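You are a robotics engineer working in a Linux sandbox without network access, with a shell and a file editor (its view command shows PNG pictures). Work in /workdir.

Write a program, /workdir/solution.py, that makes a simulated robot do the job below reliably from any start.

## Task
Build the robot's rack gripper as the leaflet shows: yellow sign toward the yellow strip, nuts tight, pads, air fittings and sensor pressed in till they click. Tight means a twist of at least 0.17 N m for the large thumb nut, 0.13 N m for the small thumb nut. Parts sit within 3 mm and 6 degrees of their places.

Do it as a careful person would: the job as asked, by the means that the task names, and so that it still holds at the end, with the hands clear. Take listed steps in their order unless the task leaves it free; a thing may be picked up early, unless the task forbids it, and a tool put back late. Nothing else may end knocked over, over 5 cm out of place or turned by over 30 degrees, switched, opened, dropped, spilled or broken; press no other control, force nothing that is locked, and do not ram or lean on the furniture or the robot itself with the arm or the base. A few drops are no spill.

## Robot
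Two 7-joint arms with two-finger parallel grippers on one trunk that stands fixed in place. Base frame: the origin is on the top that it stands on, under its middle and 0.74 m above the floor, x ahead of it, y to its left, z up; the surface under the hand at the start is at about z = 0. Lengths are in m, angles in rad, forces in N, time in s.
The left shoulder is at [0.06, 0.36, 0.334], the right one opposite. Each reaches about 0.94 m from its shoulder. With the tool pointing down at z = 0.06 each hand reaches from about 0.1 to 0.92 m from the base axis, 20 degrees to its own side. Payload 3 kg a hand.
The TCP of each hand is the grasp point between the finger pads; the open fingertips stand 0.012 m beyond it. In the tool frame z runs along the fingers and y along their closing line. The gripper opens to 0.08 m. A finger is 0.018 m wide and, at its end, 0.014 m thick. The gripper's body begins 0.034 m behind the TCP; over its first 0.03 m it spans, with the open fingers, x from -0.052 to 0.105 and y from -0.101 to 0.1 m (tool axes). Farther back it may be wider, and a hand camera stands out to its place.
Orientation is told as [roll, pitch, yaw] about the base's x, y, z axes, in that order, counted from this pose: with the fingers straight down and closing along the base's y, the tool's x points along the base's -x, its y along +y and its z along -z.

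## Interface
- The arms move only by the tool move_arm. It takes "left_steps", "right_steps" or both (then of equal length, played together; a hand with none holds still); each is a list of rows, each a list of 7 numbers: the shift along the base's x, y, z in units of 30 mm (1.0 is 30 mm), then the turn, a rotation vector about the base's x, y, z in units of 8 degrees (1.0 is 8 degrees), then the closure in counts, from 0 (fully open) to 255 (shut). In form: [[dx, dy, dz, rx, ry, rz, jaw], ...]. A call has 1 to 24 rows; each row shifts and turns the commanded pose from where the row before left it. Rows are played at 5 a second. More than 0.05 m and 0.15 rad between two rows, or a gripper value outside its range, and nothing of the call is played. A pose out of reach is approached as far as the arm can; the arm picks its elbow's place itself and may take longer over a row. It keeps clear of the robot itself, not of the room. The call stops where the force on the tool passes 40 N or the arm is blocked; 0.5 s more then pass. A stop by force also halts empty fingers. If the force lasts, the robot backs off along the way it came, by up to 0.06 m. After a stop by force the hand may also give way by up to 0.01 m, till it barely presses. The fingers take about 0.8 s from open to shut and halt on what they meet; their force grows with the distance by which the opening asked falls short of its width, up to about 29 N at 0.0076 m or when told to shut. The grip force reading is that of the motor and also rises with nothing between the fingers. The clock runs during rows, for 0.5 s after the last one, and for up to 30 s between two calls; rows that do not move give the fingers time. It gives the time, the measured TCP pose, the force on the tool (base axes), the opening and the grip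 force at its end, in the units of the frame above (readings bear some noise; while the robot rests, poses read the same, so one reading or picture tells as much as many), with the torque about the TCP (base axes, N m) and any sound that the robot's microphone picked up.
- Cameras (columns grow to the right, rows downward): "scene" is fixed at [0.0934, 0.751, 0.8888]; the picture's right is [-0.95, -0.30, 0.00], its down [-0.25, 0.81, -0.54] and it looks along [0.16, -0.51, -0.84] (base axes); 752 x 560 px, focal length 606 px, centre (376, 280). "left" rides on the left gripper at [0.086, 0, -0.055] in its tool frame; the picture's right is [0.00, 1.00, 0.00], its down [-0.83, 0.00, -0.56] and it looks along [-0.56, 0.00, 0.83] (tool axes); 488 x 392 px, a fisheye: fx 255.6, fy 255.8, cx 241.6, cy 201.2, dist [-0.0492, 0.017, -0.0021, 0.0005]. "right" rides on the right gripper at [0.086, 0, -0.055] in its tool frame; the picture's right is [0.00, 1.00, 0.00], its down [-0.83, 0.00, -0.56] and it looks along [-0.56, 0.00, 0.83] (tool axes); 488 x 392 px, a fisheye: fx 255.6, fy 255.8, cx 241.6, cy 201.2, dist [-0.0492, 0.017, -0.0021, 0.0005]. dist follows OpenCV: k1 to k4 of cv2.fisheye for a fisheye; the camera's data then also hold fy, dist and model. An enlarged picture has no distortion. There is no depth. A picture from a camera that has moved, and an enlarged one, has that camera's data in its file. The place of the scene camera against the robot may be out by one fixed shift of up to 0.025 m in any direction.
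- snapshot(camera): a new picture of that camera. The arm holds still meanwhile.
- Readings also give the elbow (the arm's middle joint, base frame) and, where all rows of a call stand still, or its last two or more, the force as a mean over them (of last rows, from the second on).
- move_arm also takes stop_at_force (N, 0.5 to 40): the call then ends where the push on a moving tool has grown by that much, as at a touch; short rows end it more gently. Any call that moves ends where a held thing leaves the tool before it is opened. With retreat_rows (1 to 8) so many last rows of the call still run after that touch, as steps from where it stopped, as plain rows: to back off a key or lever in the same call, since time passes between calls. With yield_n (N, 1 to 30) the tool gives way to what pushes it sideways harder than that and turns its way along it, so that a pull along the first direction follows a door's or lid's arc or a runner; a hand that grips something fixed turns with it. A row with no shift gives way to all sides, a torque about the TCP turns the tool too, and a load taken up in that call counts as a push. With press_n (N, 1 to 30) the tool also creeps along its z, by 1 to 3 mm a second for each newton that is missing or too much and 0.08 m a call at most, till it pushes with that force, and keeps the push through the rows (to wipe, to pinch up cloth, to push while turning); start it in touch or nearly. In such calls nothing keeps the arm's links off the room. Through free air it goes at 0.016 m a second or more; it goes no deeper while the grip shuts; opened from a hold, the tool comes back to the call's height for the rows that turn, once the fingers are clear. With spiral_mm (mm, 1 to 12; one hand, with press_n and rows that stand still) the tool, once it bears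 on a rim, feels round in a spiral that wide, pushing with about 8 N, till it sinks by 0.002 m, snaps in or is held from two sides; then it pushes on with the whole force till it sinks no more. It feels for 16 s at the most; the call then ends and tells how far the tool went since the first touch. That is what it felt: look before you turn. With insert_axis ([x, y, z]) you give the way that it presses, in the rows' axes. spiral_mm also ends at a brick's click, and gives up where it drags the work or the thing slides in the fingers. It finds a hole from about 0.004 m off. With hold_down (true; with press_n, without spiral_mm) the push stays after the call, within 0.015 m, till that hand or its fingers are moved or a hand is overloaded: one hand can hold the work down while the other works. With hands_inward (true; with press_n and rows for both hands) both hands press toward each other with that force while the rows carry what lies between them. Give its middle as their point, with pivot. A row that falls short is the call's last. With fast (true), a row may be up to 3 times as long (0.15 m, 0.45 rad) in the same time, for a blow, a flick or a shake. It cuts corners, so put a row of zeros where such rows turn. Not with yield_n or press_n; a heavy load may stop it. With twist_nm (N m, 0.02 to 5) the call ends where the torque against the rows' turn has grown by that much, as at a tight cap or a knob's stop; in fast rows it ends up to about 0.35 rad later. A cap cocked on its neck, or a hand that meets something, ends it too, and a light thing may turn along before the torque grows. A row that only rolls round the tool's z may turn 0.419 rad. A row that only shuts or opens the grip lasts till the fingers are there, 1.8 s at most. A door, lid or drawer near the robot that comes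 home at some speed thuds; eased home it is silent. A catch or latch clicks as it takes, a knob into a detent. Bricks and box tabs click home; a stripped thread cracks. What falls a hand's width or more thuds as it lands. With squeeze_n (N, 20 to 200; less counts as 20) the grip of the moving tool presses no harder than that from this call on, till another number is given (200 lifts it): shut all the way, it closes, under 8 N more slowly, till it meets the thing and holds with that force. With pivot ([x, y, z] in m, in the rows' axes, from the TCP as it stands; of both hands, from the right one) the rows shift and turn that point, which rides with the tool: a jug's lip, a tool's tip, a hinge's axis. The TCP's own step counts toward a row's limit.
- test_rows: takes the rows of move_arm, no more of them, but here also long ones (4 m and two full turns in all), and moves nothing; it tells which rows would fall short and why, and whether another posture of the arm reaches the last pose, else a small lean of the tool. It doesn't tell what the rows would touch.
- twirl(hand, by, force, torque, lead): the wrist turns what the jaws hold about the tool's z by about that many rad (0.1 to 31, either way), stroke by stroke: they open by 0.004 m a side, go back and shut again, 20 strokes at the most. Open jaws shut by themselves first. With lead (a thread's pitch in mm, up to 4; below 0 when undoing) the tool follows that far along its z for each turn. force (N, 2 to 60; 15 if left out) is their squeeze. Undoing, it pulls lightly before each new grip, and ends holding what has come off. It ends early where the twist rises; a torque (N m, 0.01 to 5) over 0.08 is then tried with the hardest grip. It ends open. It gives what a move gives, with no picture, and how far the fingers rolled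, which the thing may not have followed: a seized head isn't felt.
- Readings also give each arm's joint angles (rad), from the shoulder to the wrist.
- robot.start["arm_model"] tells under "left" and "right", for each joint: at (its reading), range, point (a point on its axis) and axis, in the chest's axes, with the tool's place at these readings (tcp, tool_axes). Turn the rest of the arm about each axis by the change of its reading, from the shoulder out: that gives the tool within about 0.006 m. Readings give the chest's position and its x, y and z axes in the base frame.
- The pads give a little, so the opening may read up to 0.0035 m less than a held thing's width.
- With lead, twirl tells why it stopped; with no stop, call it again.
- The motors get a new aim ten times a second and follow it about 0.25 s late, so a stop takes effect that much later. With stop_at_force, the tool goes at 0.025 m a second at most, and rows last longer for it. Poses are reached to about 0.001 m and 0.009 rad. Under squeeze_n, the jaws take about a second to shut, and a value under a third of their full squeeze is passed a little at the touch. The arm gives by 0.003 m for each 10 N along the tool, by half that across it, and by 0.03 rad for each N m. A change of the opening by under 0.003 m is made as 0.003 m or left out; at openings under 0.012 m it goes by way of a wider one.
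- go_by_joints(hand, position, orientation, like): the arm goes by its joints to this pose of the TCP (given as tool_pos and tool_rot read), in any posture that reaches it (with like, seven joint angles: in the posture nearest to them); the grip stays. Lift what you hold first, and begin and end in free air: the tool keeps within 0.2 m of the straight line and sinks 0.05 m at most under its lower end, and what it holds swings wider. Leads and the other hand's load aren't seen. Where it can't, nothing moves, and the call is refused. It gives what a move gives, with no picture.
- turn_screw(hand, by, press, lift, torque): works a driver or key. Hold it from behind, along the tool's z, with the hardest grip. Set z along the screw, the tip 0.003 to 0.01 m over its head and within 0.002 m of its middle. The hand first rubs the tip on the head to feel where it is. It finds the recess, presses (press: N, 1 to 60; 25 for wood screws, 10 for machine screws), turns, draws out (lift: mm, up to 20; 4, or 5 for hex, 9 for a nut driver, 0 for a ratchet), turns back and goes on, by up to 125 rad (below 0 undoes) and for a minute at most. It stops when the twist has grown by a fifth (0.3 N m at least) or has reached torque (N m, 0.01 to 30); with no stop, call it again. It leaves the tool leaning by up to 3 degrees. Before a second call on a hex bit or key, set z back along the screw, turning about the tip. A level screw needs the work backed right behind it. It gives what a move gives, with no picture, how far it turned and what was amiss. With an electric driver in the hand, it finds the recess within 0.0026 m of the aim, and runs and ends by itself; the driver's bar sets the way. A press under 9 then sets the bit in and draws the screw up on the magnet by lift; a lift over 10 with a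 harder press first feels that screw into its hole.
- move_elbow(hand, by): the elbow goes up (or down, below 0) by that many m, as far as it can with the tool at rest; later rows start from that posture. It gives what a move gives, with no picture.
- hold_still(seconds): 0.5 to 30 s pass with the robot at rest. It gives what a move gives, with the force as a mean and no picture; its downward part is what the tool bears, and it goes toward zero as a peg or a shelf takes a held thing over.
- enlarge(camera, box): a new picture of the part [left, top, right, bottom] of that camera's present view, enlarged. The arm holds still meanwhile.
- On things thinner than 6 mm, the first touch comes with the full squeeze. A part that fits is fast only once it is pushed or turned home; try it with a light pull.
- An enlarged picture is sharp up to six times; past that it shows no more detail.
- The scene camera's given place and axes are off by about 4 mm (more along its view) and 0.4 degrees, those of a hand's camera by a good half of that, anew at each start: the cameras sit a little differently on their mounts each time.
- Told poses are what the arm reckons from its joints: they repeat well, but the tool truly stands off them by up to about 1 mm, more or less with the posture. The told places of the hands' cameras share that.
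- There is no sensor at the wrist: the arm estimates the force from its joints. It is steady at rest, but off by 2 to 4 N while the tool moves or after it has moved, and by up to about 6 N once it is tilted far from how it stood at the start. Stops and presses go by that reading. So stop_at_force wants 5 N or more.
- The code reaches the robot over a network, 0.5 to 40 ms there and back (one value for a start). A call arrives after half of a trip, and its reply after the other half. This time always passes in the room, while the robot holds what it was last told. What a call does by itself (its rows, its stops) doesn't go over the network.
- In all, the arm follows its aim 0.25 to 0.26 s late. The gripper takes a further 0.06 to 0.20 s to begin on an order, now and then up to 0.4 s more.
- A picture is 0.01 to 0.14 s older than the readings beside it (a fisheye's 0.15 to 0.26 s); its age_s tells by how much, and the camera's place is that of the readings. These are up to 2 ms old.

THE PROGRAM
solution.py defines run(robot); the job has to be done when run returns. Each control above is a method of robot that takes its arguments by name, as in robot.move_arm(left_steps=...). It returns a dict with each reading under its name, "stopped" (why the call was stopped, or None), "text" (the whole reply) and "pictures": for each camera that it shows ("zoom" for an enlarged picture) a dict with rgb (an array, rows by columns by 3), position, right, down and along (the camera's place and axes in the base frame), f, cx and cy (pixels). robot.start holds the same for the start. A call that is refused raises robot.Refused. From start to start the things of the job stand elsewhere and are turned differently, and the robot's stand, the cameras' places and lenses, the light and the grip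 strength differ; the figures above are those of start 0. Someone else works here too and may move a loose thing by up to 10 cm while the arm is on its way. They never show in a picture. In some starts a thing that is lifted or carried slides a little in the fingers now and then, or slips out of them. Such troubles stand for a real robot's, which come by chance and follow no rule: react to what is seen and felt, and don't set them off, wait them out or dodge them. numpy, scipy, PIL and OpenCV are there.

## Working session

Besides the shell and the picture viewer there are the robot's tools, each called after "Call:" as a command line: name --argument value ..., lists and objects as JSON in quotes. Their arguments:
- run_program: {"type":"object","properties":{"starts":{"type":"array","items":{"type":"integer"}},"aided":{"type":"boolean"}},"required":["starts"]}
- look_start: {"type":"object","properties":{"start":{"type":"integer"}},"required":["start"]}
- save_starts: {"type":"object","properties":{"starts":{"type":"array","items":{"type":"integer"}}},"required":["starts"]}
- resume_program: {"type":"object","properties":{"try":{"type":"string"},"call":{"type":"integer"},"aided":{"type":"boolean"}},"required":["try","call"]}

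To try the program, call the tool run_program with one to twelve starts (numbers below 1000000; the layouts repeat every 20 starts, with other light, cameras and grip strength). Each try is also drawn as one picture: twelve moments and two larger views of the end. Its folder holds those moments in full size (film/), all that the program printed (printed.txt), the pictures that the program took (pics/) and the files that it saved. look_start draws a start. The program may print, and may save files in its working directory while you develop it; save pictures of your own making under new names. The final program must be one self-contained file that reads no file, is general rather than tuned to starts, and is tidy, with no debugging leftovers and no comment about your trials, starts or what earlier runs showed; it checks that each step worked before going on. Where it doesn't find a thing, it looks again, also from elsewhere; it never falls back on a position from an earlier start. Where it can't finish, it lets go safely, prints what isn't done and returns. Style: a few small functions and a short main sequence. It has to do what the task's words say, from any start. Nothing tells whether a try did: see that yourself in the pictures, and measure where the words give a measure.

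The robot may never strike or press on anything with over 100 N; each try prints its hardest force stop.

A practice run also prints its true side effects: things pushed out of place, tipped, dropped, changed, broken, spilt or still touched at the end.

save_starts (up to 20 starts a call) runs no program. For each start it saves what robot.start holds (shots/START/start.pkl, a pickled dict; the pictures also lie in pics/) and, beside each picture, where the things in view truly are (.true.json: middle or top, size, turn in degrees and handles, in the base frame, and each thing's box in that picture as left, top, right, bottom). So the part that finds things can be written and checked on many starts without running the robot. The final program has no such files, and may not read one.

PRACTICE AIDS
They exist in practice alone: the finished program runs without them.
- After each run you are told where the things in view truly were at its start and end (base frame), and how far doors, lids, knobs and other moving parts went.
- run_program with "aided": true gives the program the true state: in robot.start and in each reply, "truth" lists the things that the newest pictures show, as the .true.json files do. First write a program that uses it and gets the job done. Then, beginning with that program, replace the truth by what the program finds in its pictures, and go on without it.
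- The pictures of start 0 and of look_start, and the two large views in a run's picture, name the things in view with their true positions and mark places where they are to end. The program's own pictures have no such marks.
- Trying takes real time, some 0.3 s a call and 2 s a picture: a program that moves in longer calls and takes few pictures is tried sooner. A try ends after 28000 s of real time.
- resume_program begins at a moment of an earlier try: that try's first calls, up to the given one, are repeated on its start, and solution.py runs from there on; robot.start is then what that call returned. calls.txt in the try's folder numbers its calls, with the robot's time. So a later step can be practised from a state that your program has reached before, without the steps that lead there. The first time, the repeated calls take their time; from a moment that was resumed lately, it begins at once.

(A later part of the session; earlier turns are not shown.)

```bash
cd /workdir && ls && wc -l src/*.py dev/*.py dev/*.sh && cat dev/build.sh && cat dev/trace.py
```

```text
__pycache__
dev
pics
runs
shots
solution.py
src
start0
   103 src/a_base.py
   130 src/b_shape.py
   161 src/c_parts.py
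    85 src/d_kin.py
   222 src/e_vision.py
   205 src/f_arm.py
    67 src/g_room.py
   124 src/h_bench.py
   197 src/i_find.py
   152 src/j_plan.py
   154 src/k_skills.py
   204 src/l_job.py
    29 dev/c1.py
     3 dev/const.py
    12 dev/d1.py
    26 dev/d2.py
    17 dev/d3.py
    20 dev/data.py
    72 dev/dims.py
     8 dev/ed.py
    12 dev/fake.py
    62 dev/lab.py
    61 dev/lab2.py
    46 dev/lib0.py
    41 dev/lib1.py
     3 dev/load.py
    18 dev/m.py
    25 dev/mkb.py
    14 dev/mkb2.py
     9 dev/ml.py
    46 dev/models.py
    12 dev/mt.py
    29 dev/p1.py
    24 dev/p2.py
    10 dev/p3.py
    26 dev/p4.py
     9 dev/p5.py
    15 dev/p6.py
    12 dev/p7.py
    32 dev/ps.py
    15 dev/r1.py
    15 dev/r2.py
    20 dev/r3.py
    10 dev/r4.py
    22 dev/runlib.py
    13 dev/s1.py
    18 dev/t1.py
     4 dev/t2.py
    14 dev/tk.py
    94 dev/trace.py
    37 dev/tri.py
    16 dev/w1.py
    29 dev/x1.py
    20 dev/x2.py
    20 dev/x3.py
    22 dev/x4.py
    17 dev/x5.py
    56 dev/x6.py
    35 dev/y1.py
    20 dev/y2.py
     2 dev/all.sh
     4 dev/build.sh
     4 dev/last.sh
     3 dev/tv.sh
  3007 total
#!/bin/sh
# build.sh [extra files...] : src/*.py (or $SRC) + extras -> solution.py
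cd /workdir
cat ${SRC:-src/*.py} "$@" > solution.py && python3 -m py_compile solution.py && wc -l solution.py

import sys, pickle, json
np.set_printoptions(precision=1, suppress=True, linewidth=220)
TRACE = open("trace.txt", "w", buffering=1)
def tr(*a): print(*a, file=TRACE)
def fmt(T):
    y, t = yaw_and_tilt(T); return f"{T[:3,3]*1000} y{y/DEG:.0f} t{(t[:2]/DEG).round().astype(int)}"
def show(at): return f"{at[:3,3]*1000} rpy {Rotation.from_matrix(at[:3,:3]).as_euler('xyz',degrees=True)}"
def _stack():
    f, names = sys._getframe(2), []
    while f and f.f_code.co_name != "run":
        if f.f_code.co_name not in ("play", "call", "<genexpr>", "<listcomp>", "<lambda>", "_call", "_test"): names.append(f.f_code.co_name)
        f = f.f_back
    return ">".join(names[:4][::-1])
NCALL = [0]
def _wrap():
    call = Arm.call
    def _call(self, control, **kw):
        NCALL[0] += 1
        try: r = call(self, control, **kw)
        except Trouble as e: tr(NCALL[0], _stack(), control, "REFUSED", e, kw); raise
        opt = {k: v for k, v in kw.items() if not k.endswith("_steps") and k not in ("hand", "camera", "box")}
        n = len(kw.get(self.hand + "_steps", []))
        extra = [l for l in r["text"].split("\n") if not l.startswith(("left_", "right_", "time_s", "chest", "left joints", "right joints", "stops so", "truth", "stopped"))]
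        if control == "test_rows":
            if "every row is" not in r["text"]: tr(NCALL[0], _stack(), "TEST", n, r["text"][:230].replace("\n", " "))
            return r
        if control == "enlarge": tr(NCALL[0], _stack(), "PIC"); return r
        tr(NCALL[0], f"{r['time_s']:.0f}s", _stack(), self.hand[0], n or control, opt or "", fmt(self.tool), "F", np.array(self.read("force")), "Tz", self.read("wrist_torque")[2],
           f"gap {self.gap*1000:.1f}", f"q{self.joints}" if "travel" in _stack() else "", " ".join(extra)[:200], ("STOP " + r["stopped"].split(": ", 1)[-1][:70]) if r["stopped"] else "")
        return r
    Arm.call = _call
_wrap()

def _wrap2():
    import time
    g = globals(); pics = [0]; truth = {}
    def true_of(thing, at=None):
        m = carry(thing.at if at is None else at, thing.shape.middle)
        if thing.kind.name == "work": m = carry(thing.at, PLATE.middle)
        c = [t for t in LAST.get("truth", []) if t["name"] == thing.kind.name.replace("work", "tool plate")]
        if not c: return ""
        t = min(c, key=lambda t: norm(m - t["centre"])); return f"true{(np.array(t['centre']) - m) * 1000} tilt{t.get('tilt')}"
    picture = Arm.picture
    def _picture(self, *a):
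        v = picture(self, *a); pics[0] += 1; v.number = pics[0]; LAST["truth"] = self.readings.get("truth", []); return v
    Arm.picture = _picture
    measure_ = g["measure"]; drawn = {}
    def _measure(bench, view, thing, reach, doubt, start=None):
        at, share = measure_(bench, view, thing, reach, doubt, start)
        LAST.setdefault("shares", []).append(round(share, 2)); LAST["view"] = view
        return at, share
    g["measure"] = _measure
    def sketch(bench, view, things):
        im = drawn.setdefault(view.number, np.clip(view.image[:, :, ::-1] * 1.25, 0, 255).astype(np.uint8).copy())
        for t in things:
            for p in view.project(visible_edges(t.shape, t.at, view.behind([o for o in bench.things if o is not t and not (o.fitted and t is bench.work)]))[0])[0]:
                cv2.circle(im, tuple(np.round(p * 16).astype(int)), 10, (255, 0, 255), -1, cv2.LINE_AA, 4)
        cv2.imwrite(f"v{view.number:03d}.jpg", im)
        for k in list(drawn)[:-3]: del drawn[k]
    def checker(name, which):
        f = g[name]
        def w(*a, **k):
            thing = which(*a); LAST["shares"] = []
            before = thing.at if name != "check_hold" else a[2].tool @ a[1].hold
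            try: return f(*a, **k)
            finally:
                if LAST["shares"]:
                    v = LAST["view"]
                    tr(f"   {name} v{v.number} {thing.kind.name} d", (thing.middle - carry(before, thing.shape.middle)) * 1000, turn_between(before, thing.at) / DEG, "z", round(thing.at[2, 3] * 1000, 1), *LAST["shares"], true_of(thing))
                    sketch(a[0], v, [thing])
        g[name] = w
    checker("check_place", lambda b, a, t, *r: t); checker("check_hold", lambda b, a, v: a.held); checker("check_work", lambda b, v, r: b.work)
    def logged(name, say):
        f = g[name]
        def w(*a, **k):
            t0 = time.process_time(); r = f(*a, **k); tr(f"== {name} cpu {time.process_time() - t0:.1f}", say(r, *a)); return r
        g[name] = w
    logged("plan_move", lambda m, b, t, *a: f"{t.kind.name} " + (f"{m.arm.hand} cost {m.cost:.2f} w{m.width*1000:.0f}/{m.opening*1000:.0f} pick {fmt(t.at @ m.grip)} place {fmt(m.goal @ m.grip)}" if m else "NONE"))
    logged("recognise", lambda r, *a: " | ".join(f"{t.kind.name} {t.middle*1000} tilt{np.arccos(t.at[2,2])/DEG:.0f} {true_of(t)}" for t in r))
    logged("stroke_arc", lambda r, *a: f"{r[0].hand} {fmt(r[1][0])} .. {fmt(r[1][-1])}")
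    logged("survey", lambda r, b, *a: f"lacks {[k.name for k in b.lacks()]}")
    for name in ("mount", "recover"):
        def outer(name=name, f=g[name]):
            def w(bench, *a):
                tr(f"#### {name}", a[0].name if name == "mount" else repr(a[0]))
                if name == "mount":
                    STATES.append(dict(call=NCALL[0], things=[(t.kind.name, t.at, t.fitted) for t in bench.things if t.kind.name in KINDS], mounts=[x.mount for x in bench.arms], busy=bench.busy and bench.busy.hand))
                    pickle.dump(STATES, open("states.pkl", "wb"))
                return f(bench, *a)
            g[name] = w
        outer()
LAST, STATES = {}, []
_wrap2()
```

```bash
cd /workdir && cat src/a_base.py src/b_shape.py src/c_parts.py
```

```text
"""Builds the rack gripper: finds each part with the hand cameras, turns it over if need be, and fits it."""
from collections import namedtuple
from copy import copy
from functools import cached_property, lru_cache
from itertools import product, repeat
from operator import attrgetter

import cv2
import numpy as np
from scipy.spatial import ConvexHull
from scipy.spatial.transform import Rotation

MM = 1e-3
DEG = np.pi / 180
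X, Y, Z = np.eye(3)
HANDS = ("left", "right")


class Trouble(Exception):
    """A step did not go as planned; it may be tried again."""


class Blocked(Trouble):
    """The arm met something that it didn't know of."""


class Missing(Trouble):
    def __init__(self, thing, what="isn't where it should be"):
        super().__init__(f"the {thing.kind.name} {what}")
        self.thing = thing


# ---------------------------------------------------------------- poses

def turn(vector):
    return Rotation.from_rotvec(vector).as_matrix()


def pose(position=(0, 0, 0), rotation=np.eye(3)):
    position, rotation = np.asarray(position, float), np.asarray(rotation, float)
    out = np.zeros(np.broadcast_shapes(position.shape[:-1], rotation.shape[:-2]) + (4, 4))
    out[..., :3, :3], out[..., :3, 3], out[..., 3, 3] = rotation, position, 1
    return out


def flat(x, y, z=0.0, yaw=0.0):
    return pose((x, y, z), turn(Z * yaw))


def inverse(at):
    back = np.swapaxes(at[..., :3, :3], -1, -2)
    return pose(-(back @ at[..., :3, 3:])[..., 0], back)


def carry(at, points):
    return np.asarray(points) @ np.swapaxes(at[..., :3, :3], -1, -2) + (
        at[..., None, :3, 3] if at.ndim > 2 else at[:3, 3])


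def shifted(at, shift):
    return pose(at[..., :3, 3] + shift, at[..., :3, :3])


def norm(vectors):
    return np.linalg.norm(vectors, axis=-1)


def unit(vectors):
    return vectors / np.maximum(norm(vectors), 1e-12)[..., None]


def dot(a, b):
    return (a * b).sum(-1)


def turn_between(start, end):
    return Rotation.from_matrix(end[..., :3, :3] @ np.swapaxes(start[..., :3, :3], -1, -2)).as_rotvec()


def aligning(start, end):
    """The smallest rotation that takes one unit vector to another."""
    axis = np.cross(start, end)
    if norm(axis) < 1e-9:
        axis = np.cross(start, X if abs(start[0]) < 0.9 else Y)
    return turn(unit(axis) * np.arccos(np.clip(start @ end, -1, 1)))


def heading(vector):
    return np.arctan2(vector[..., 1], vector[..., 0])


def levelled(at, z):
    """The upright pose at this height that has the same place and heading."""
    return flat(at[0, 3], at[1, 3], z, heading(at[:, 0]))


def wrap(angle):
    return (angle + np.pi) % (2 * np.pi) - np.pi


def grid(*axes):
    return np.stack(np.meshgrid(*axes, indexing="ij"), -1).reshape(-1, len(axes))


# ---------------------------------------------------------------- shapes (drawn in mm, kept in m)

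HUES = {"red": (6, 10), "orange": (23, 9), "brass": (43, 13), "yellow": (48, 13), "green": (122, 28),
        "teal": (168, 20), "blue": (225, 25)}
TINTS = [*HUES, "black"]
SKETCH = 56
SMALL = 40 * MM


def block(xs, ys, zs, bevel=0.0):
    """The corners of a box whose edges are rounded off by the bevel."""
    inner = grid(*[(low + bevel, high - bevel) for low, high in (xs, ys, zs)])
    if not bevel:
        return inner
    steps = np.array([step for step in grid(*[(0, 0.5, 1)] * 3) if step.max() == 1])
    outward = np.sign(inner - inner.mean(0))
    return (inner[:, None] + bevel * outward[:, None] * unit(steps)).reshape(-1, 3)


def circle(radius, z, at=(0, 0), sides=32):
    angles = np.arange(sides) * 2 * np.pi / sides
    return np.stack([at[0] + radius * np.cos(angles), at[1] + radius * np.sin(angles), np.full(sides, z)], 1)


def lathe(profile, at=(0, 0), sides=32):
    return np.concatenate([circle(radius, z, at, sides) for radius, z in profile])


def oblong(xs, ys, z):
    return grid(xs, ys, [z])[[0, 2, 3, 1]]


def along_lines(starts, ends, spacing):
    """Evenly spread points on some line pieces: the points, their piece and the length that each stands for."""
    lengths = norm(ends - starts)
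    counts = np.maximum(1, np.round(lengths / spacing)).astype(int)
    piece = np.repeat(np.arange(len(counts)), counts)
    share = (np.arange(len(piece)) - np.repeat(np.cumsum(counts) - counts, counts) + 0.5) / counts[piece]
    return starts[piece] + share[:, None] * (ends - starts)[piece], piece, (lengths / counts)[piece]


class Shape:
    """Convex solids of some colour, and outlines drawn on their top (+1) or bottom (-1) faces.
    Edges lower than shade are lost in the thing's own shadow."""

    def __init__(self, solids, outlines=(), spacing=1.0, shade=-np.inf):
        self.solids, self.recipe = [corners * MM for _, corners in solids], (solids, outlines)
        self.planes, lines, skins, tints = [], [], [], []
        for colour, corners in solids:
            hull = ConvexHull(corners * MM)
            self.planes.append(np.unique(hull.equations.round(6), axis=0))
            lines.append(self.hull_lines(hull))
            skins.append(self.hull_skin(hull, 2 * spacing * MM))
            tints += [TINTS.index(colour) if colour in TINTS else -1] * len(skins[-1])
        for side, corners in outlines:
            normals = np.tile(side * Z, (len(corners), 1))
            lines.append(np.stack([corners * MM, np.roll(corners, 1, 0) * MM, normals, normals], 1))
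        self.cover = [corners * MM for _, corners in outlines] + [
            solid for solid in self.solids if np.ptp(solid[:, 2]) > 0.03 or np.ptp(solid, axis=0).max() < 0.15]
        lines, skin = np.concatenate(lines), np.concatenate(skins)
        points, piece, lengths = along_lines(lines[:, 0], lines[:, 1], spacing * MM)
        bare = (self.distance(points) > -0.05 * MM) & (points[:, 2] > shade * MM)
        self.edge, self.length, lines = points[bare], lengths[bare], lines[piece[bare]]
        self.tangent, self.faces = unit(lines[:, 1] - lines[:, 0]), lines[:, 2:]
        cosine = dot(lines[:, 2], lines[:, 3])
        self.sharp = (cosine < np.cos(50 * DEG)) | (cosine > 1 - 1e-9)
        bare = self.distance(skin[:, :3] + 0.2 * MM * skin[:, 3:]) > 0
        self.skin, self.normal, self.tint = skin[bare, :3], skin[bare, 3:], np.array(tints)[bare]
        self.patch = spacing ** 2 * MM
        corners = np.concatenate(self.solids)
        self.corners = corners[ConvexHull(corners).vertices]
        self.middle = (corners.min(0) + corners.max(0)) / 2
        self.radius = norm(corners - self.middle).max()
        points = np.concatenate([self.edge[self.sharp], self.skin])
        self.cloud = points[np.unique(np.round(points / (2 * spacing * MM)), axis=0, return_index=True)[1]]

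    @staticmethod
    def hull_lines(hull):
        face, corner = np.nonzero(hull.neighbors > np.arange(len(hull.neighbors))[:, None])
        ends = [hull.points[hull.simplices[face, (corner + step) % 3]] for step in (1, 2)]
        lines = np.stack([*ends, hull.equations[face, :3], hull.equations[hull.neighbors[face, corner], :3]], 1)
        return lines[dot(lines[:, 2], lines[:, 3]) < np.cos(DEG)]

    @staticmethod
    def hull_skin(hull, spacing):
        triangles = hull.points[hull.simplices]
        areas = np.cumsum(norm(np.cross(triangles[:, 1] - triangles[:, 0], triangles[:, 2] - triangles[:, 0])))
        count = int(areas[-1] / 2 / spacing ** 2) + 1
        face = np.searchsorted(areas, (np.arange(count) + 0.5) / count * areas[-1])
        weights = np.random.default_rng(0).dirichlet((1, 1, 1), count)
        return np.hstack([(weights[:, :, None] * triangles[face]).sum(1), hull.equations[face, :3]])

    def distance(self, points):
        """About how far the points lie outside the shape (below 0: inside)."""
        return np.min([(points @ planes[:, :3].T + planes[:, 3]).max(-1) for planes in self.planes], axis=0)

    def hides(self, points, eye, margin=-0.1 * MM):
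        hidden = np.zeros(len(points), bool)
        for planes in self.planes:
            near = points @ planes[:, :3].T + planes[:, 3] - margin
            slope = planes[:, :3] @ eye + planes[:, 3] - margin - near
            crossing = -near / np.where(abs(slope) < 1e-12, 1e-12, slope)
            enter = np.where(slope < 0, crossing, 0).max(1, initial=0)
            hidden |= enter < np.where(slope >= 0, crossing, 1).min(1, initial=1)
        return hidden

    def edges_from(self, eye):
        """The numbers of the edge points that an eye at this place of the shape's frame sees."""
        facing = dot(self.faces, (eye - self.edge)[:, None]) > 0
        drawn = np.nonzero(np.where(self.sharp, facing.any(1), facing[:, 0] != facing[:, 1]))[0]
        return drawn[~self.hides(self.edge[drawn], eye)]

    def tinted_from(self, eye):
        """The numbers of the coloured points that the eye sees."""
        drawn = np.nonzero((self.tint >= 0) & (dot(self.normal, unit(eye - self.skin)) > 0.25))[0]
        return drawn[~self.hides(self.skin[drawn], eye)]

    @lru_cache(maxsize=None)
    def sketch(self, direction):
        """A fair sample of what is seen from a direction: points, tangents, tints (-1 on edges) and their weight."""
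        toward = unit(np.array(direction, float) + 1e-3)
        edges, skin = self.edges_from(self.middle + 0.3 * toward), self.tinted_from(self.middle + 0.3 * toward)
        weights = np.cumsum(np.concatenate([self.length[edges] * norm(np.cross(self.tangent[edges], toward)),
                                            self.patch * self.normal[skin] @ toward]))
        chosen = np.searchsorted(weights, (np.arange(SKETCH) + 0.5) / SKETCH * weights[-1])
        table = np.vstack([np.column_stack([self.edge[edges], self.tangent[edges], np.full(len(edges), -1)]),
                           np.column_stack([self.skin[skin], self.normal[skin], self.tint[skin]])])[chosen]
        return np.column_stack([table, np.full(SKETCH, weights[-1] / SKETCH)])



# ---------------------------------------------------------------- the things of the job

SOCKETS = {"green": (-46, 47), "red": (46, 47), "orange": (46, -47)}
SIDES = (-1, 1)


def stud(radius, low, high, at):
    return "metal", lathe([(radius, low), (radius, high - 0.9), (radius - 0.9, high)], at, 16)


def nut_shape(colour, boss, head, height, bore):
    crown = lathe([(head - 1, 5), (head, 6), (head, height - 1), (head - 1, height)])
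    return Shape([(colour, lathe([(boss, 0), (boss, 5)])), (colour, crown)],
                 [(1, circle(bore, height)), (1, circle(head - 1, height)), (-1, circle(bore, 0))])


def fitting_shape(colour):
    return Shape([("brass", lathe([(2.2, 0), (3, 1.5), (3, 9)], sides=24)), ("metal", lathe([(6.5, 9), (6.5, 17)])),
                  (colour, lathe([(6.2, 17), (6.2, 29)])), (colour, lathe([(6.9, 29), (6.9, 35)]))],
                 [(1, circle(2.2, 35))])


PLATE = Shape(
    [("grey", block((-88, 88), (-94, 88), (0, 8.1), 1.5)), ("metal", lathe([(80, 8.1), (80, 23.3), (79, 24.3)], sides=64))]
    + [(colour, lathe([(8.5, 24.3), (8.5, 34.3)], at)) for colour, at in SOCKETS.items()]
    + [stud(3, 24.3, 51, (58 * side, 0)) for side in SIDES] + [("yellow", block((-75.3, 75.3), (-92.3, -83.2), (7, 8.4)))],
    [(1, oblong((-24, 24), (-73, -59), 24.3))] + [(1, circle(3.3, 34.3, at)) for at in SOCKETS.values()], 2)
ADAPTER = Shape([("blue", block((-72.9, 72.9), (-24.9, 24.9), (0, 7.8)))],
                [(1, circle(3.7, 7.8, (58 * side, 0))) for side in SIDES], 1.5)
BODY = Shape(
    [("grey", block((-22, 22), (-50, 50), (0, 34), 2)), ("metal", block((-69.8, 69.8), (-19.7, 19.7), (0, 5.8)))]
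    + [("metal", block((-10.7, 10.7), sorted((11.3 * side, 48.6 * side)), (34, 39.7))) for side in SIDES]
    + [stud(2.5, 39.7, 59, (0, 20 * side)) for side in SIDES] + [stud(2, 39.7, 46, (0, 35 * side)) for side in SIDES]
    + [("yellow", block((12.5, 19.5), (-43, -13), (33, 34.3)))],
    [(1, circle(3.8, 5.8, (58 * side, 0))) for side in SIDES], 1.5)
FINGER = Shape(
    [("metal", block((-10, 10), (-23, 17), (0, 8))),
     ("metal", np.vstack([block((-10, 10), (17, 23), (0, 43.5)), oblong((-9.7, 9.7), (18.1, 21.9), 47)]))],
    [(side, circle(radius, 4 + 4 * side, (0, y))) for radius, y in ((3.1, -15), (2.5, 0)) for side in SIDES])
LARGE_NUT = nut_shape("black", 7.2, 12.2, 18, 3.25)
SMALL_NUT = nut_shape("brass", 6.5, 9.6, 16, 2.7)
PAD = Shape([("red", block((-13.3, 13.3), (-6.25, 6.25), (0, 19.9)))], [(-1, oblong((-10.4, 10.4), (-3.3, 3.3), 0))])
RED_FITTING, GREEN_FITTING = fitting_shape("red"), fitting_shape("green")
SENSOR = Shape([("metal", lathe([(2.2, 0), (3, 1.5), (3, 9)], sides=24)), ("metal", lathe([(6.05, 9), (6.05, 39)])),
                ("orange", lathe([(6.55, 39), (6.55, 53.5), (6.1, 54.55), (5, 55)]))])
PARTS_BOARD = Shape(
    [("grey", block((-109.6, 109.6), (-114.6, 114.6), (0, 11))), ("grey", block((-85, 85), (80, 104), (11, 24)))],
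    [(1, oblong((-100, -20), (-112, -102.6), 11))] + [(1, circle(3.2, 24, (x, 92))) for x in (-60, 0)], 3, 10)
JAW = Shape([("black", block((-9.5, 9.5), (-0.5, 15), (-6, 12.5))), ("white", block((-11, 11), (6, 22), (-15, -4))),
             ("white", block((-11, 11), (10, 28), (-36, -14)))], spacing=2)
PALM = Shape([("white", block((-21, 21), (-104, 104), (-75, -34)))], spacing=10)
LEAFLET = Shape([("white", np.vstack([oblong((-210, 210), (-94.5, 96), 0), oblong((-210, 210), (-96.5, 96), 4),
                                      oblong((-210, 210), (55, 59), 265)]))], spacing=5)
BODY_BOARD = Shape([("grey", block((-99.6, 99.6), (-114.6, 114.6), (0, 11)))]
                   + [("grey", block((40 * side - 5, 40 * side + 5), (41, 99), (11, 18))) for side in SIDES],
                   [(1, oblong((-90, -9.5), (-112, -102.6), 11))], 3, 10)


def round_clamps(width, low, high):
    return [(turn(Z * angle) @ X, width, (0, 0, low), (0, 0, high)) for angle in np.arange(12) * 15 * DEG]


def upside_down(height):
    return pose(Z * height * MM, turn(X * np.pi))


def grips_of(axis, width, low, high, drawback=0):
    """Tool poses that close along an axis on a patch of the part; each with the width and how poor its hold is."""
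    patch = grid(*[np.linspace(a, b, min(9, int(b - a) + 1)) for a, b in zip(low, high)]) * MM
    middle, first = patch.mean(0), np.cross(axis, Z) if abs(axis[2]) < 0.5 else X
    frame = np.array([first, axis, np.cross(first, axis)]).T
    offsets = np.stack(np.meshgrid([-8, -4, 0, 4, 8], 0, [1, 3.5, 5.5, 7, 8.5, 10, 12, 14, 16, 18]), -1).reshape(-1, 3) * MM
    grips = pose(middle, turn(np.arange(72)[:, None] * 5 * DEG * axis) @ frame)[:, None] @ pose(-offsets)
    grips = grips.reshape(-1, 4, 4)
    local = carry(inverse(grips), patch)
    depth = np.minimum(9 * MM - abs(local[..., 0]), 8.5 * MM - abs(local[..., 2] - 3.5 * MM))
    share = np.clip(depth / (3 * MM) + 0.3, 0, 1).mean(1)
    share, off_middle = share / share.max(), np.tile(norm(offsets - 3.5 * MM * Z), 72)
    grips, flaw = grips[share > 0.25], (drawback + 3 * (1 - share) ** 2 + off_middle / (30 * MM))[share > 0.25]
    return np.concatenate([grips, grips @ flat(0, 0, 0, np.pi)]), np.full(2 * len(grips), width * MM), np.tile(flaw, 2)


class Kind:
    """A sort of thing. twins: how many turns about its z leave it the same; rests: its axes that may point up;
    double: a change of pose after which it looks nearly the same."""

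    def __init__(self, name, shape, count=1, twins=1, clamps=(), rests=(), double=None):
        self.name, self.shape, self.count, self.clamps, self.rests = name, shape, count, clamps, rests
        self.doubles = [np.eye(4)] + ([] if double is None else [double])
        self.small, self.step = shape.radius < SMALL, np.clip(shape.radius / 12.5, 2 * MM, 11 * MM)
        self.floor = not clamps
        self.leans = [side * 20 * DEG * axis for axis in (X, Y)[:len(rests) // 2] for side in SIDES]
        self.plug = 9 * MM if shape in (SENSOR, RED_FITTING, GREEN_FITTING) else 0
        self.bulk = shape.cloud[shape.cloud[:, 2] > self.plug - 0.1 * MM]
        self.twins = pose(rotation=turn(np.arange(twins)[:, None] * 2 * np.pi / twins * Z))

    def resting(self, up, spin=0 * X):
        """The pose with this axis upward and then turned, the middle over the origin and the lowest corner level with it."""
        at = pose(rotation=turn(spin) @ aligning(up, Z))
        return shifted(at, -np.append(carry(at, self.shape.middle)[:2], carry(at, self.bulk)[:, 2].min()))

    @cached_property
    def stances(self):
        """The ways in which it may lie: small things anyhow, large ones upright."""
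        ups = [turn(Z * about) @ turn(X * -slope) @ Z for slope in np.arange(13 if self.small else 1) * 15 * DEG
               for about in np.arange(0, 360 / len(self.twins), 90 / max(round(6 * np.sin(slope)), 0.25)) * DEG]
        yaws = pose(rotation=turn(np.arange(0, 360, 12 if self.small else 5)[:, None] * DEG * Z))
        return np.concatenate([yaws @ self.resting(up) for up in ups])

    @cached_property
    def grips(self):
        """Tool poses in the thing's frame, their widths and flaws; one flaw is that the camera sees it end on."""
        grips, widths, flaws = (np.concatenate(column) for column in zip(*[grips_of(*clamp) for clamp in self.clamps]))
        return grips, widths, flaws + (2.5 if self.plug else 0.8) * (grips[:, 2, 0] > 0.55)


ROUND = 24
FITTING_CLAMPS = round_clamps(12.6, 17, 29) + [(Z, 35, (-2, -2, 17.5), (2, 2, 17.5))]
BODY_CLAMPS = ([(X, 44, (0, y - 9, 16), (0, y + 9, 32), abs(y) / 40) for y in (-36, -18, 0, 18, 36)]
               + [(Y, 37.3, (-9, y, 34.5), (9, y, 39.5), 1) for y in (-30, 30)])
KINDS = {kind.name: kind for kind in (
    Kind("tool plate", PLATE),
    Kind("gripper leaflet", LEAFLET),
    Kind("finger parts board", PARTS_BOARD),
    Kind("gripper body board", BODY_BOARD),
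    Kind("adapter plate", ADAPTER, 1, 2, [(Y, 49.8, (-9, 0, 0), (9, 0, 7.8))], [Z]),
    Kind("gripper body", BODY, 1, 1, BODY_CLAMPS, [Z], flat(0, 0, 0, np.pi)),
    Kind("red air fitting", RED_FITTING, 1, ROUND, FITTING_CLAMPS, [Y]),
    Kind("green air fitting", GREEN_FITTING, 1, ROUND, FITTING_CLAMPS, [Y]),
    Kind("rack sensor", SENSOR, 1, ROUND, round_clamps(13, 39, 53) + round_clamps(12, 20, 36), [Y]),
    Kind("large thumb nut", LARGE_NUT, 2, ROUND, round_clamps(24.4, 7, 17) + [(Z, 18, (-5, -5, 9), (5, 5, 9))], [Z, Y],
         upside_down(23)),
    Kind("small thumb nut", SMALL_NUT, 2, ROUND, round_clamps(19.2, 7, 15) + [(Z, 16, (-5, -5, 8), (5, 5, 8))], [Z, Y],
         upside_down(21)),
    Kind("gripper finger", FINGER, 2, 1, [(Y, 6, (-9, 20, 24), (9, 20, 42)), (X, 20, (0, 17, 22), (0, 23, 42)),
                                          (X, 20, (0, -4, 0), (0, 20, 8)), (Z, 8, (-9, -20, 4), (9, -4, 4))], [Z, X, -X, -Y],
         pose((0, 23 * MM, 23 * MM), turn(unit(Z - Y) * np.pi))),
    Kind("finger pad", PAD, 2, 2, [(X, 26.6, (0, -5, 3), (0, 5, 19)), (Y, 12.5, (-9, 0, 3), (9, 0, 19)),
                                   (Z, 19.9, (-9, -5, 10), (9, 5, 10))], [Z, Y], upside_down(19.9)))}

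NUTS, PUSH_FITS = (LARGE_NUT, SMALL_NUT), (RED_FITTING, GREEN_FITTING, SENSOR, PAD)
TIGHT = {LARGE_NUT: 0.17, SMALL_NUT: 0.13}
# How far over its place a part first meets its seat, and how far over it it stops till it is pressed or turned.
WAYS = {shape: (rise * MM, proud * MM) for shape, rise, proud in (
    (RED_FITTING, 10, 2), (GREEN_FITTING, 10, 2), (SENSOR, 10, 2), (ADAPTER, 28, 0), (BODY, 20, 0), (FINGER, 20, 0),
    (LARGE_NUT, 14, 6.5), (SMALL_NUT, 12, 5.5), (PAD, 18, 4))}


class Thing:
    def __init__(self, kind, at):
        self.kind, self.shape, self.at, self.fitted = kind, kind.shape, at, False

    @property
    def middle(self):
        return carry(self.at, self.shape.middle)

    @property
    def top(self):
        return carry(self.at, self.shape.corners)[:, 2].max()
```

```bash
cd /workdir && cat src/d_kin.py src/f_arm.py src/g_room.py
```

```text
# ---------------------------------------------------------------- arm kinematics

DOWN = np.diag([-1.0, 1.0, -1.0])


def angle_about(axis, start, end):
    return np.arctan2(dot(np.cross(start, end), axis), dot(start, end) - dot(start, axis) * dot(end, axis))


def two_angles(first, second, start, end, branch):
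    """Angles about two crossing axes, the second applied first, that take one vector to another (nan if none do)."""
    cosine, across = first @ second, np.cross(first, second)
    a = (cosine * dot(start, second) - dot(end, first)) / (cosine ** 2 - 1)
    b = (cosine * dot(end, first) - dot(start, second)) / (cosine ** 2 - 1)
    rest = (dot(start, start) - a * a - b * b - 2 * a * b * cosine) / (across @ across)
    c = branch * np.sqrt(np.where(rest > 0, rest, np.nan))
    middle = a[..., None] * first + b[..., None] * second + c[..., None] * across
    return angle_about(first, middle, end), angle_about(second, start, middle)


class Kinematics:
    """All the postures in which one arm reaches a pose, and how comfortable they are."""

    def __init__(self, model, chest):
        self.rest, self.range = np.array(model["at"]), np.array(model["range"])
        self.points, self.axes = np.array(model["point"]) + chest, unit(np.array(model["axis"]))
        self.tool = pose(np.array(model["tcp"]) + chest, np.array(model["tool_axes"]).T)
        self.shoulder = self.points[0]

    def joint(self, index, angle):
        skew, angle = np.cross(np.eye(3), self.axes[index]), np.asarray(angle)[..., None, None]
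        rotation = np.eye(3) + np.sin(angle) * skew + (1 - np.cos(angle)) * (skew @ skew)
        return pose(self.points[index] - rotation @ self.points[index], rotation)

    def skeleton(self, joints):
        """Upper arm end, elbow, wrist and tool pose at these joint angles."""
        at, marks = np.eye(4), []
        for index in range(7):
            at = at @ self.joint(index, joints[..., index] - self.rest[index])
            if index in (2, 3, 4):
                marks.append(at[..., :3, :3] @ self.points[index] + at[..., :3, 3])
        return (*marks, at @ self.tool)

    def postures(self, goal):
        last = np.linspace(*self.range[6], 80) - self.rest[6]
        chain = goal @ inverse(self.tool) @ self.joint(6, -last)
        wrist, axis = self.points[4], self.axes[3]
        seen = carry(inverse(chain), [self.shoulder])[:, 0] - wrist
        fore, upper = wrist - self.points[3], self.shoulder - self.points[3]
        cosine = (fore @ fore + upper @ upper - dot(seen, seen)) / (2 * norm(fore) * norm(upper))
        straight = angle_about(axis, fore, upper)
        bend = straight - np.sign(straight) * np.arccos(np.where(abs(cosine) < 1, cosine, np.nan))
        elbow = self.joint(3, bend)
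        wanted = carry(inverse(elbow), [self.shoulder])[:, 0] - wrist
        found = []
        for flip in (1, -1):
            fifth, sixth = two_angles(self.axes[4], self.axes[5], seen, wanted, flip)
            rest = (chain @ inverse(elbow @ self.joint(4, fifth) @ self.joint(5, sixth)))[:, :3, :3]
            for over in (1, -1):
                first, second = two_angles(self.axes[0], self.axes[1], self.axes[2], rest @ self.axes[2], over)
                left = inverse(self.joint(0, first) @ self.joint(1, second))[:, :3, :3] @ rest
                third = angle_about(self.axes[2], self.axes[1], left @ self.axes[1])
                found.append(np.stack([first, second, third, bend, fifth, sixth, last], -1))
        middle = self.range.mean(1)
        joints = wrap(np.concatenate(found) + self.rest - middle) + middle
        return joints[self.slack(joints) > 0]

    def slack(self, joints):
        return np.minimum(joints - self.range[:, 0], self.range[:, 1] - joints).min(-1)

    def strain(self, goal):
        """How near the easiest posture for a pose comes to the joints' ends, the table, and the robot's own parts."""
        joints = self.postures(goal)
        joints = joints[(self.slack(joints) > 0.06) & (abs(joints[:, 4]) < 2)]
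        if not len(joints):
            return np.inf
        _, elbow, wrist, _ = self.skeleton(joints)
        hand = carry(goal, [(0, 0, -0.2), (0, 0.1, -0.1), (0, -0.1, -0.1), (0.1, 0, -0.07)])
        limb = np.concatenate([np.linspace(elbow, wrist, 6), np.tile(hand[0], (1, len(joints), 1))])[..., :2]
        lacks = (4 * (0.52 - elbow[:, 2]), 20 * (0.12 - wrist[:, 2]), 20 * (0.15 - norm(limb).min(0)),
                 30 * (0.26 - norm(limb - self.shoulder[:2] * (1, -1)).min(0)),
                 20 * (0.2 - norm((hand - self.shoulder)[:, :2]).min()), 2 * (abs(joints[:, 4]) - 1) * (joints[:, 3] > 2.6))
        bends = 12 * np.maximum(0.35 - self.slack(joints), 0) ** 2 + 0.1 * joints[:, 2] ** 2 + 0.12 * joints[:, 4] ** 2
        return (bends + sum(np.maximum(lack, 0) for lack in lacks)).min()


# ---------------------------------------------------------------- one arm and its camera

FRAME = np.array([488, 392])
OPEN = 80 * MM


def jaw_for(gap):
    return int(np.clip(round(255 * (1 - gap / OPEN)), 0, 255))


def lean(yaw, tilt=0.0):
    """The tool's rotation with its camera at the heading yaw + 180 degrees; a tilt above 0 lifts the camera."""
    return turn(Z * yaw) @ turn(Y * tilt) @ DOWN


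def aimed(point, yaw, tilt, distance):
    """The tool pose from which the camera looks straight at a point."""
    rotation = lean(yaw, tilt)
    return pose(point - rotation @ (CAMERA[:3, 3] + distance * CAMERA[:3, 2]), rotation)


def yaw_and_tilt(tool):
    """A tool's rotation as a tilt (a level rotation vector) followed by a yaw."""
    rotation = tool[:3, :3] @ DOWN
    tilt = aligning(Z, rotation[:, 2])
    yaw = heading((tilt.T @ rotation)[:, 0])
    return yaw, turn(-Z * yaw) @ Rotation.from_matrix(tilt).as_rotvec()


def between(start, end, step=45 * MM):
    """Poses along the straight way between two, without the first."""
    shift, spin = end[:3, 3] - start[:3, 3], turn_between(start, end)
    count = int(max(1, np.ceil(norm(shift) / step), np.ceil(norm(spin) / 0.14)))
    shares = np.arange(1, count + 1)[:, None] / count
    return list(pose(start[:3, 3] + shares * shift, turn(shares * spin) @ start[:3, :3]))


class Arm:
    def __init__(self, robot, hand, readings):
        self.robot, self.hand, self.readings = robot, hand, readings
        self.kinematics = Kinematics(readings["arm_model"][hand], np.array(readings["chest position"]))
        self.lens = robot.start["pictures"][hand]
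        self.side = 1 if hand == "left" else -1
        self.jaw, self.mount, self.strains, self.misses = 0, CAMERA, {}, []
        self.held = self.hold = self.first_hold = self.origin = None
        self.clicks = 0

    def read(self, name):
        return self.readings[f"{self.hand}_{name}"]

    @property
    def tool(self):
        return pose(self.read("tool_pos"), Rotation.from_euler("xyz", self.read("tool_rot")).as_matrix() @ DOWN)

    @property
    def gap(self):
        return self.read("finger_gap")

    @property
    def joints(self):
        return np.array(self.read("joint angles"))

    def call(self, control, **arguments):
        try:
            reply = getattr(self.robot, control)(**arguments)
        except self.robot.Refused as refusal:
            raise Trouble(f"{control} was refused: {refusal}") from None
        self.readings.update(reply)
        self.clicks += any(sound in str(reply.get("heard")) for sound in ("snap", "click"))
        if self.held and "left the tool" in str(reply.get("stopped")):
            raise Missing(self.release(), "slipped out of the hand")
        return reply

    def release(self):
        """Notes that the held thing is left where it now is."""
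        thing, self.held = self.held, None
        if thing:
            thing.at = self.tool @ self.hold
        return thing

    def strain(self, goal):
        """How hard a pose is to reach (inf: too hard); poses like those that the robot has ruled out count as harder."""
        key = np.round(goal[:3] * (12, 12, 12, 60)).astype(int).tobytes()
        if key not in self.strains:
            likeness = [np.exp(-np.sum(((miss - goal) * (2, 2, 2, 15)) ** 2)) for miss in self.misses]
            self.strains[key] = self.kinematics.strain(goal) + 3 * sum(likeness)
        return self.strains[key]

    def shun(self, goal):
        self.misses.append(goal)
        self.strains.clear()

    def reaches(self, goal):
        if any(self.can_follow(self.arc(goal, 0.16, other_way)) for other_way in (False, True)):
            return True
        self.shun(goal)
        return False

    def can_follow(self, path):
        return "every row is in reach" in self.call("test_rows", **{f"{self.hand}_steps": self.rows(path)})["text"]

    def rows(self, path):
        path = np.array([self.tool] + list(path))
        steps = np.hstack([np.diff(path[:, :3, 3], axis=0) / (30 * MM), turn_between(path[:-1], path[1:]) / (8 * DEG)])
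        return [[*map(float, step), self.jaw] for step in steps]

    def play(self, rows, **options):
        for first in range(0, len(rows), 24):
            reply = self.call("move_arm", **{f"{self.hand}_steps": rows[first:first + 24]}, **options)
            if reply["stopped"]:
                break
        return reply

    def move(self, *goals, step=45 * MM, **options):
        path = [at for leg in zip((self.tool, *goals), goals) for at in between(*leg, step)]
        return self.play(self.rows(path + path[-1:] * 3), **options)

    def stay(self, count=1, **options):
        return self.play([[0, 0, 0, 0, 0, 0, self.jaw]] * count, **options)

    def settle(self, goal, point=(0, 0, 0), tolerance=0.3 * MM, tries=4):
        """Corrects the pose till a point that rides with the tool is at its goal."""
        for _ in range(tries):
            if norm(carry(self.tool, point) - carry(goal, point)) < tolerance and norm(turn_between(self.tool, goal)) < 0.012:
                break
            self.move(goal)

    def grip(self, gap, **options):
        self.jaw = jaw_for(gap)
        return self.stay(**options)

    def unwind(self):
        """Goes up and then by the joints to an easy posture."""
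        self.move(shifted(self.tool, Z * max(0, 0.36 - self.tool[2, 3])))
        yaw = float(heading(self.tool[:3, 3] - self.kinematics.shoulder)) / 2
        position = self.kinematics.shoulder + turn(Z * yaw) @ (0.45, 0, 0.08)
        self.call("go_by_joints", hand=self.hand, position=position.tolist(), orientation=[0, 0, yaw],
                  like=[-self.side * yaw, *self.kinematics.rest[1:].tolist()])

    def middle_yaw(self, point):
        """The tool's yaw over a point at which the wrist is halfway between its ends."""
        return heading(point - self.kinematics.shoulder) - self.side * 45 * DEG

    def roll(self, angle):
        """Rows that turn the tool about the upright."""
        count = int(abs(angle) / 0.38) + 1
        return [[0, 0, 0, 0, 0, float(angle / count / (8 * DEG)), self.jaw]] * count

    def arc(self, goal, height, other_way=False):
        """Poses up to a height, round the arm's base and down to a goal; the wrist unwinds, unless told the other way."""
        ends = []
        for at in (self.tool, goal):
            offset, (yaw, tilt) = at[:3, 3] - self.kinematics.shoulder, yaw_and_tilt(at)
            bearing, middle = heading(offset), self.middle_yaw(at[:3, 3])
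            ends.append([bearing, norm(offset[:2]), max(at[2, 3], height), middle + wrap(yaw - middle), *tilt])
        ends = np.array(ends)
        ends[1, 3] -= other_way * np.copysign(2 * np.pi, ends[1, 3] - ends[0, 3])
        count = int(np.clip(np.ceil(max(abs(ends[1] - ends[0]) / (0.25, 0.15, 0.15, 0.5, 0.5, 0.5, 1))), 1, 14))
        path, farthest = [], max(self.tool[0, 3], goal[0, 3], 0.5)
        for bearing, radius, z, yaw, *tilt in np.linspace(*ends, count + 1):
            x, y, _ = self.kinematics.shoulder + turn(Z * bearing) @ X * radius
            path.append(pose((min(x, farthest), y, z), turn(Z * yaw) @ turn(tilt) @ DOWN))
        return path[int(height <= self.tool[2, 3]):] + [goal] * int(height > goal[2, 3])

    def outline(self):
        """Points on the hand and on what it holds, in the tool's frame."""
        load = [carry(self.hold, self.held.shape.cloud[::4])] if self.held else []
        return np.concatenate([HAND_POINTS[::2], jaw_points(self.gap)[::3], *load])

    def picture(self, point, span):
        """An enlarged view, about span wide, of the place round a point."""
        local = carry(inverse(self.tool @ CAMERA), point)
        angle = np.arccos(unit(local)[2])
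        bent = angle * np.polyval([*self.lens["dist"][::-1], 1], angle ** 2)
        half = np.clip(self.lens["f"] * np.arctan(span / 2 / norm(local)), 41, 195)
        middle = np.array([self.lens["cx"], self.lens["cy"]]) + self.lens["f"] * bent * unit(local[:2])
        middle = np.clip(middle, half + 0.5, FRAME - half - 0.5)
        box = np.concatenate([middle - half, middle + half]).tolist()
        view = View(self.call("enlarge", camera=self.hand, box=box)["pictures"]["zoom"], self.mount, self.gap)
        if self.held:
            self.held.at = view.tool @ self.hold
        return view

    def calibrate(self, views, plate):
        """Finds how the camera truly sits on the hand, from views of the plate; gives the plate's pose."""
        for reach in (10, 5, 2.5, 1.5):
            pivot, slip = carry(plate, PLATE.middle), self.mount @ inverse(CAMERA)
            information = np.diag(np.array([0.05, 0.05, MM, 0.003, 0.003, 0.3] + [3 * MM] * 3 + [0.008] * 3) ** -2.0)
            pull = -information @ np.concatenate([Z * plate[2, 3], np.cross(Z, plate[:3, 2]), slip[:3, 3], turn_between(np.eye(4), slip)])
            for view in views:
                seen = fit(PLATE, plate, [view], reach * MM, (5 * MM,) * 3 + (0.02,) * 3)
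                rows = edge_equations(PLATE, seen, view, 0.5 * MM, pivot)[0]
                spread = np.linalg.inv(rows.T @ rows + np.eye(6)) + np.diag([0.2 * MM] * 3 + [0.001] * 3) ** 2
                spread /= max(share_borne_out(PLATE, seen, view) - 0.5, 0.01) ** 2 * 8
                axes = view.tool[:3, :3]
                link = np.block([[np.eye(6), -np.block([[axes, np.cross(axes.T, pivot - view.tool[:3, 3]).T], [0 * axes, axes]])]])
                information += link.T @ np.linalg.solve(spread, link)
                pull += link.T @ np.linalg.solve(spread, np.append(carry(seen, PLATE.middle) - pivot, turn_between(plate, seen)))
            step = np.linalg.solve(information, pull)
            self.mount, plate = pose(step[6:9], turn(step[9:])) @ self.mount, nudged(plate, step[:6], pivot)
            for view in views:
                view.camera = view.tool @ self.mount
        return plate


# ---------------------------------------------------------------- room to move

CORNER, CELLS = np.array([-0.1, -0.9]), np.array([1000, 1800])


def shell(xs, ys, zs, spacing):
    """Points all over the faces of a box."""
    limits = np.array([xs, ys, zs], float)
    points = grid(*[np.linspace(low, high, int(np.ceil((high - low) / spacing)) + 1) for low, high in limits])
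    return points[(points[:, :, None] == limits).any((1, 2))] * MM


JAW_POINTS = np.concatenate([shell((-9, 9), (0, 14.5), (-5, 12), 2.5), shell((-11, 11), (8, 21), (-14, -5), 3),
                             shell((-11, 11), (11, 27), (-34, -14), 3.5)])
HAND_POINTS = np.concatenate(
    [shell((-21, 21), (-104, 104), (-75, -34), 7), shell((-32, 32), (-104, 104), (-150, -75), 14),
     shell((-53, -28), (-17, 17), (-81, -44), 6), shell((70, 93), (-17, 17), (-90, -48), 7),
     shell((93, 107), (-17, 17), (-80, -54), 7), shell((20, 75), (-17, 17), (-100, -65), 10),
     lathe([(55, z) for z in range(-150, -300, -15)], sides=20) * MM])


def jaw_points(gap):
    points = JAW_POINTS + Y * gap / 2
    return np.concatenate([points, points * (1, -1, 1)])


@lru_cache(maxsize=400)
def stamps(shape, at):
    """The height of each solid of a shape, as patches of the millimetre grid."""
    at, patches = np.frombuffer(at).reshape(4, 4), []
    for corners, planes in zip(shape.solids, shape.planes):
        cells = (carry(at, corners)[:, :2] - CORNER) / MM
        low, high = np.clip([np.floor(cells.min(0)), np.ceil(cells.max(0)) + 1], 0, CELLS).astype(int)
        points = grid(*map(np.arange, low, high)) * MM + CORNER
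        top, bottom = np.full(len(points), np.inf), np.full(len(points), -np.inf)
        for normal, offset in zip(planes[:, :3] @ at[:3, :3].T, planes[:, 3]):
            level = (normal @ at[:3, 3] - offset - points @ normal[:2]) / (normal[2] if abs(normal[2]) > 1e-6 else 1e-6)
            top, bottom = (top, np.maximum(bottom, level)) if normal[2] < -1e-6 else (np.minimum(top, level), bottom)
        patches.append((tuple(map(slice, low, high)), np.where(top > bottom, top, 0).reshape(high - low)))
    return patches


class Relief:
    """How high some things stand on the table. From a pose that is clear of it, the way straight up is clear too."""

    def __init__(self, things):
        self.widened = {0: np.zeros(CELLS, np.float32)}
        for thing in things:
            for window, heights in stamps(thing.shape, thing.at.tobytes()):
                self.widened[0][window] = np.maximum(self.widened[0][window], heights)

    def height(self, points, margin=0):
        """The greatest height within margin (mm) of each point."""
        if margin not in self.widened:
            form = cv2.MORPH_ELLIPSE if 1 < margin < 7 else cv2.MORPH_RECT
            self.widened[margin] = cv2.dilate(self.widened[0], cv2.getStructuringElement(form, (2 * margin + 1,) * 2))
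        cells = np.clip(((points[..., :2] - CORNER) / MM + 0.5).astype(int), 0, CELLS - 1)
        return self.widened[margin][cells[..., 0], cells[..., 1]]

    def room(self, points, margin=0):
        return (points[..., 2] - self.height(points, margin)).min(-1)

    def admits(self, tool, gap, margin=1):
        return (self.room(carry(tool, jaw_points(gap)), margin) > 0.6 * MM
                and self.room(carry(tool, HAND_POINTS), margin + 3) > (1 + margin) * MM)
```

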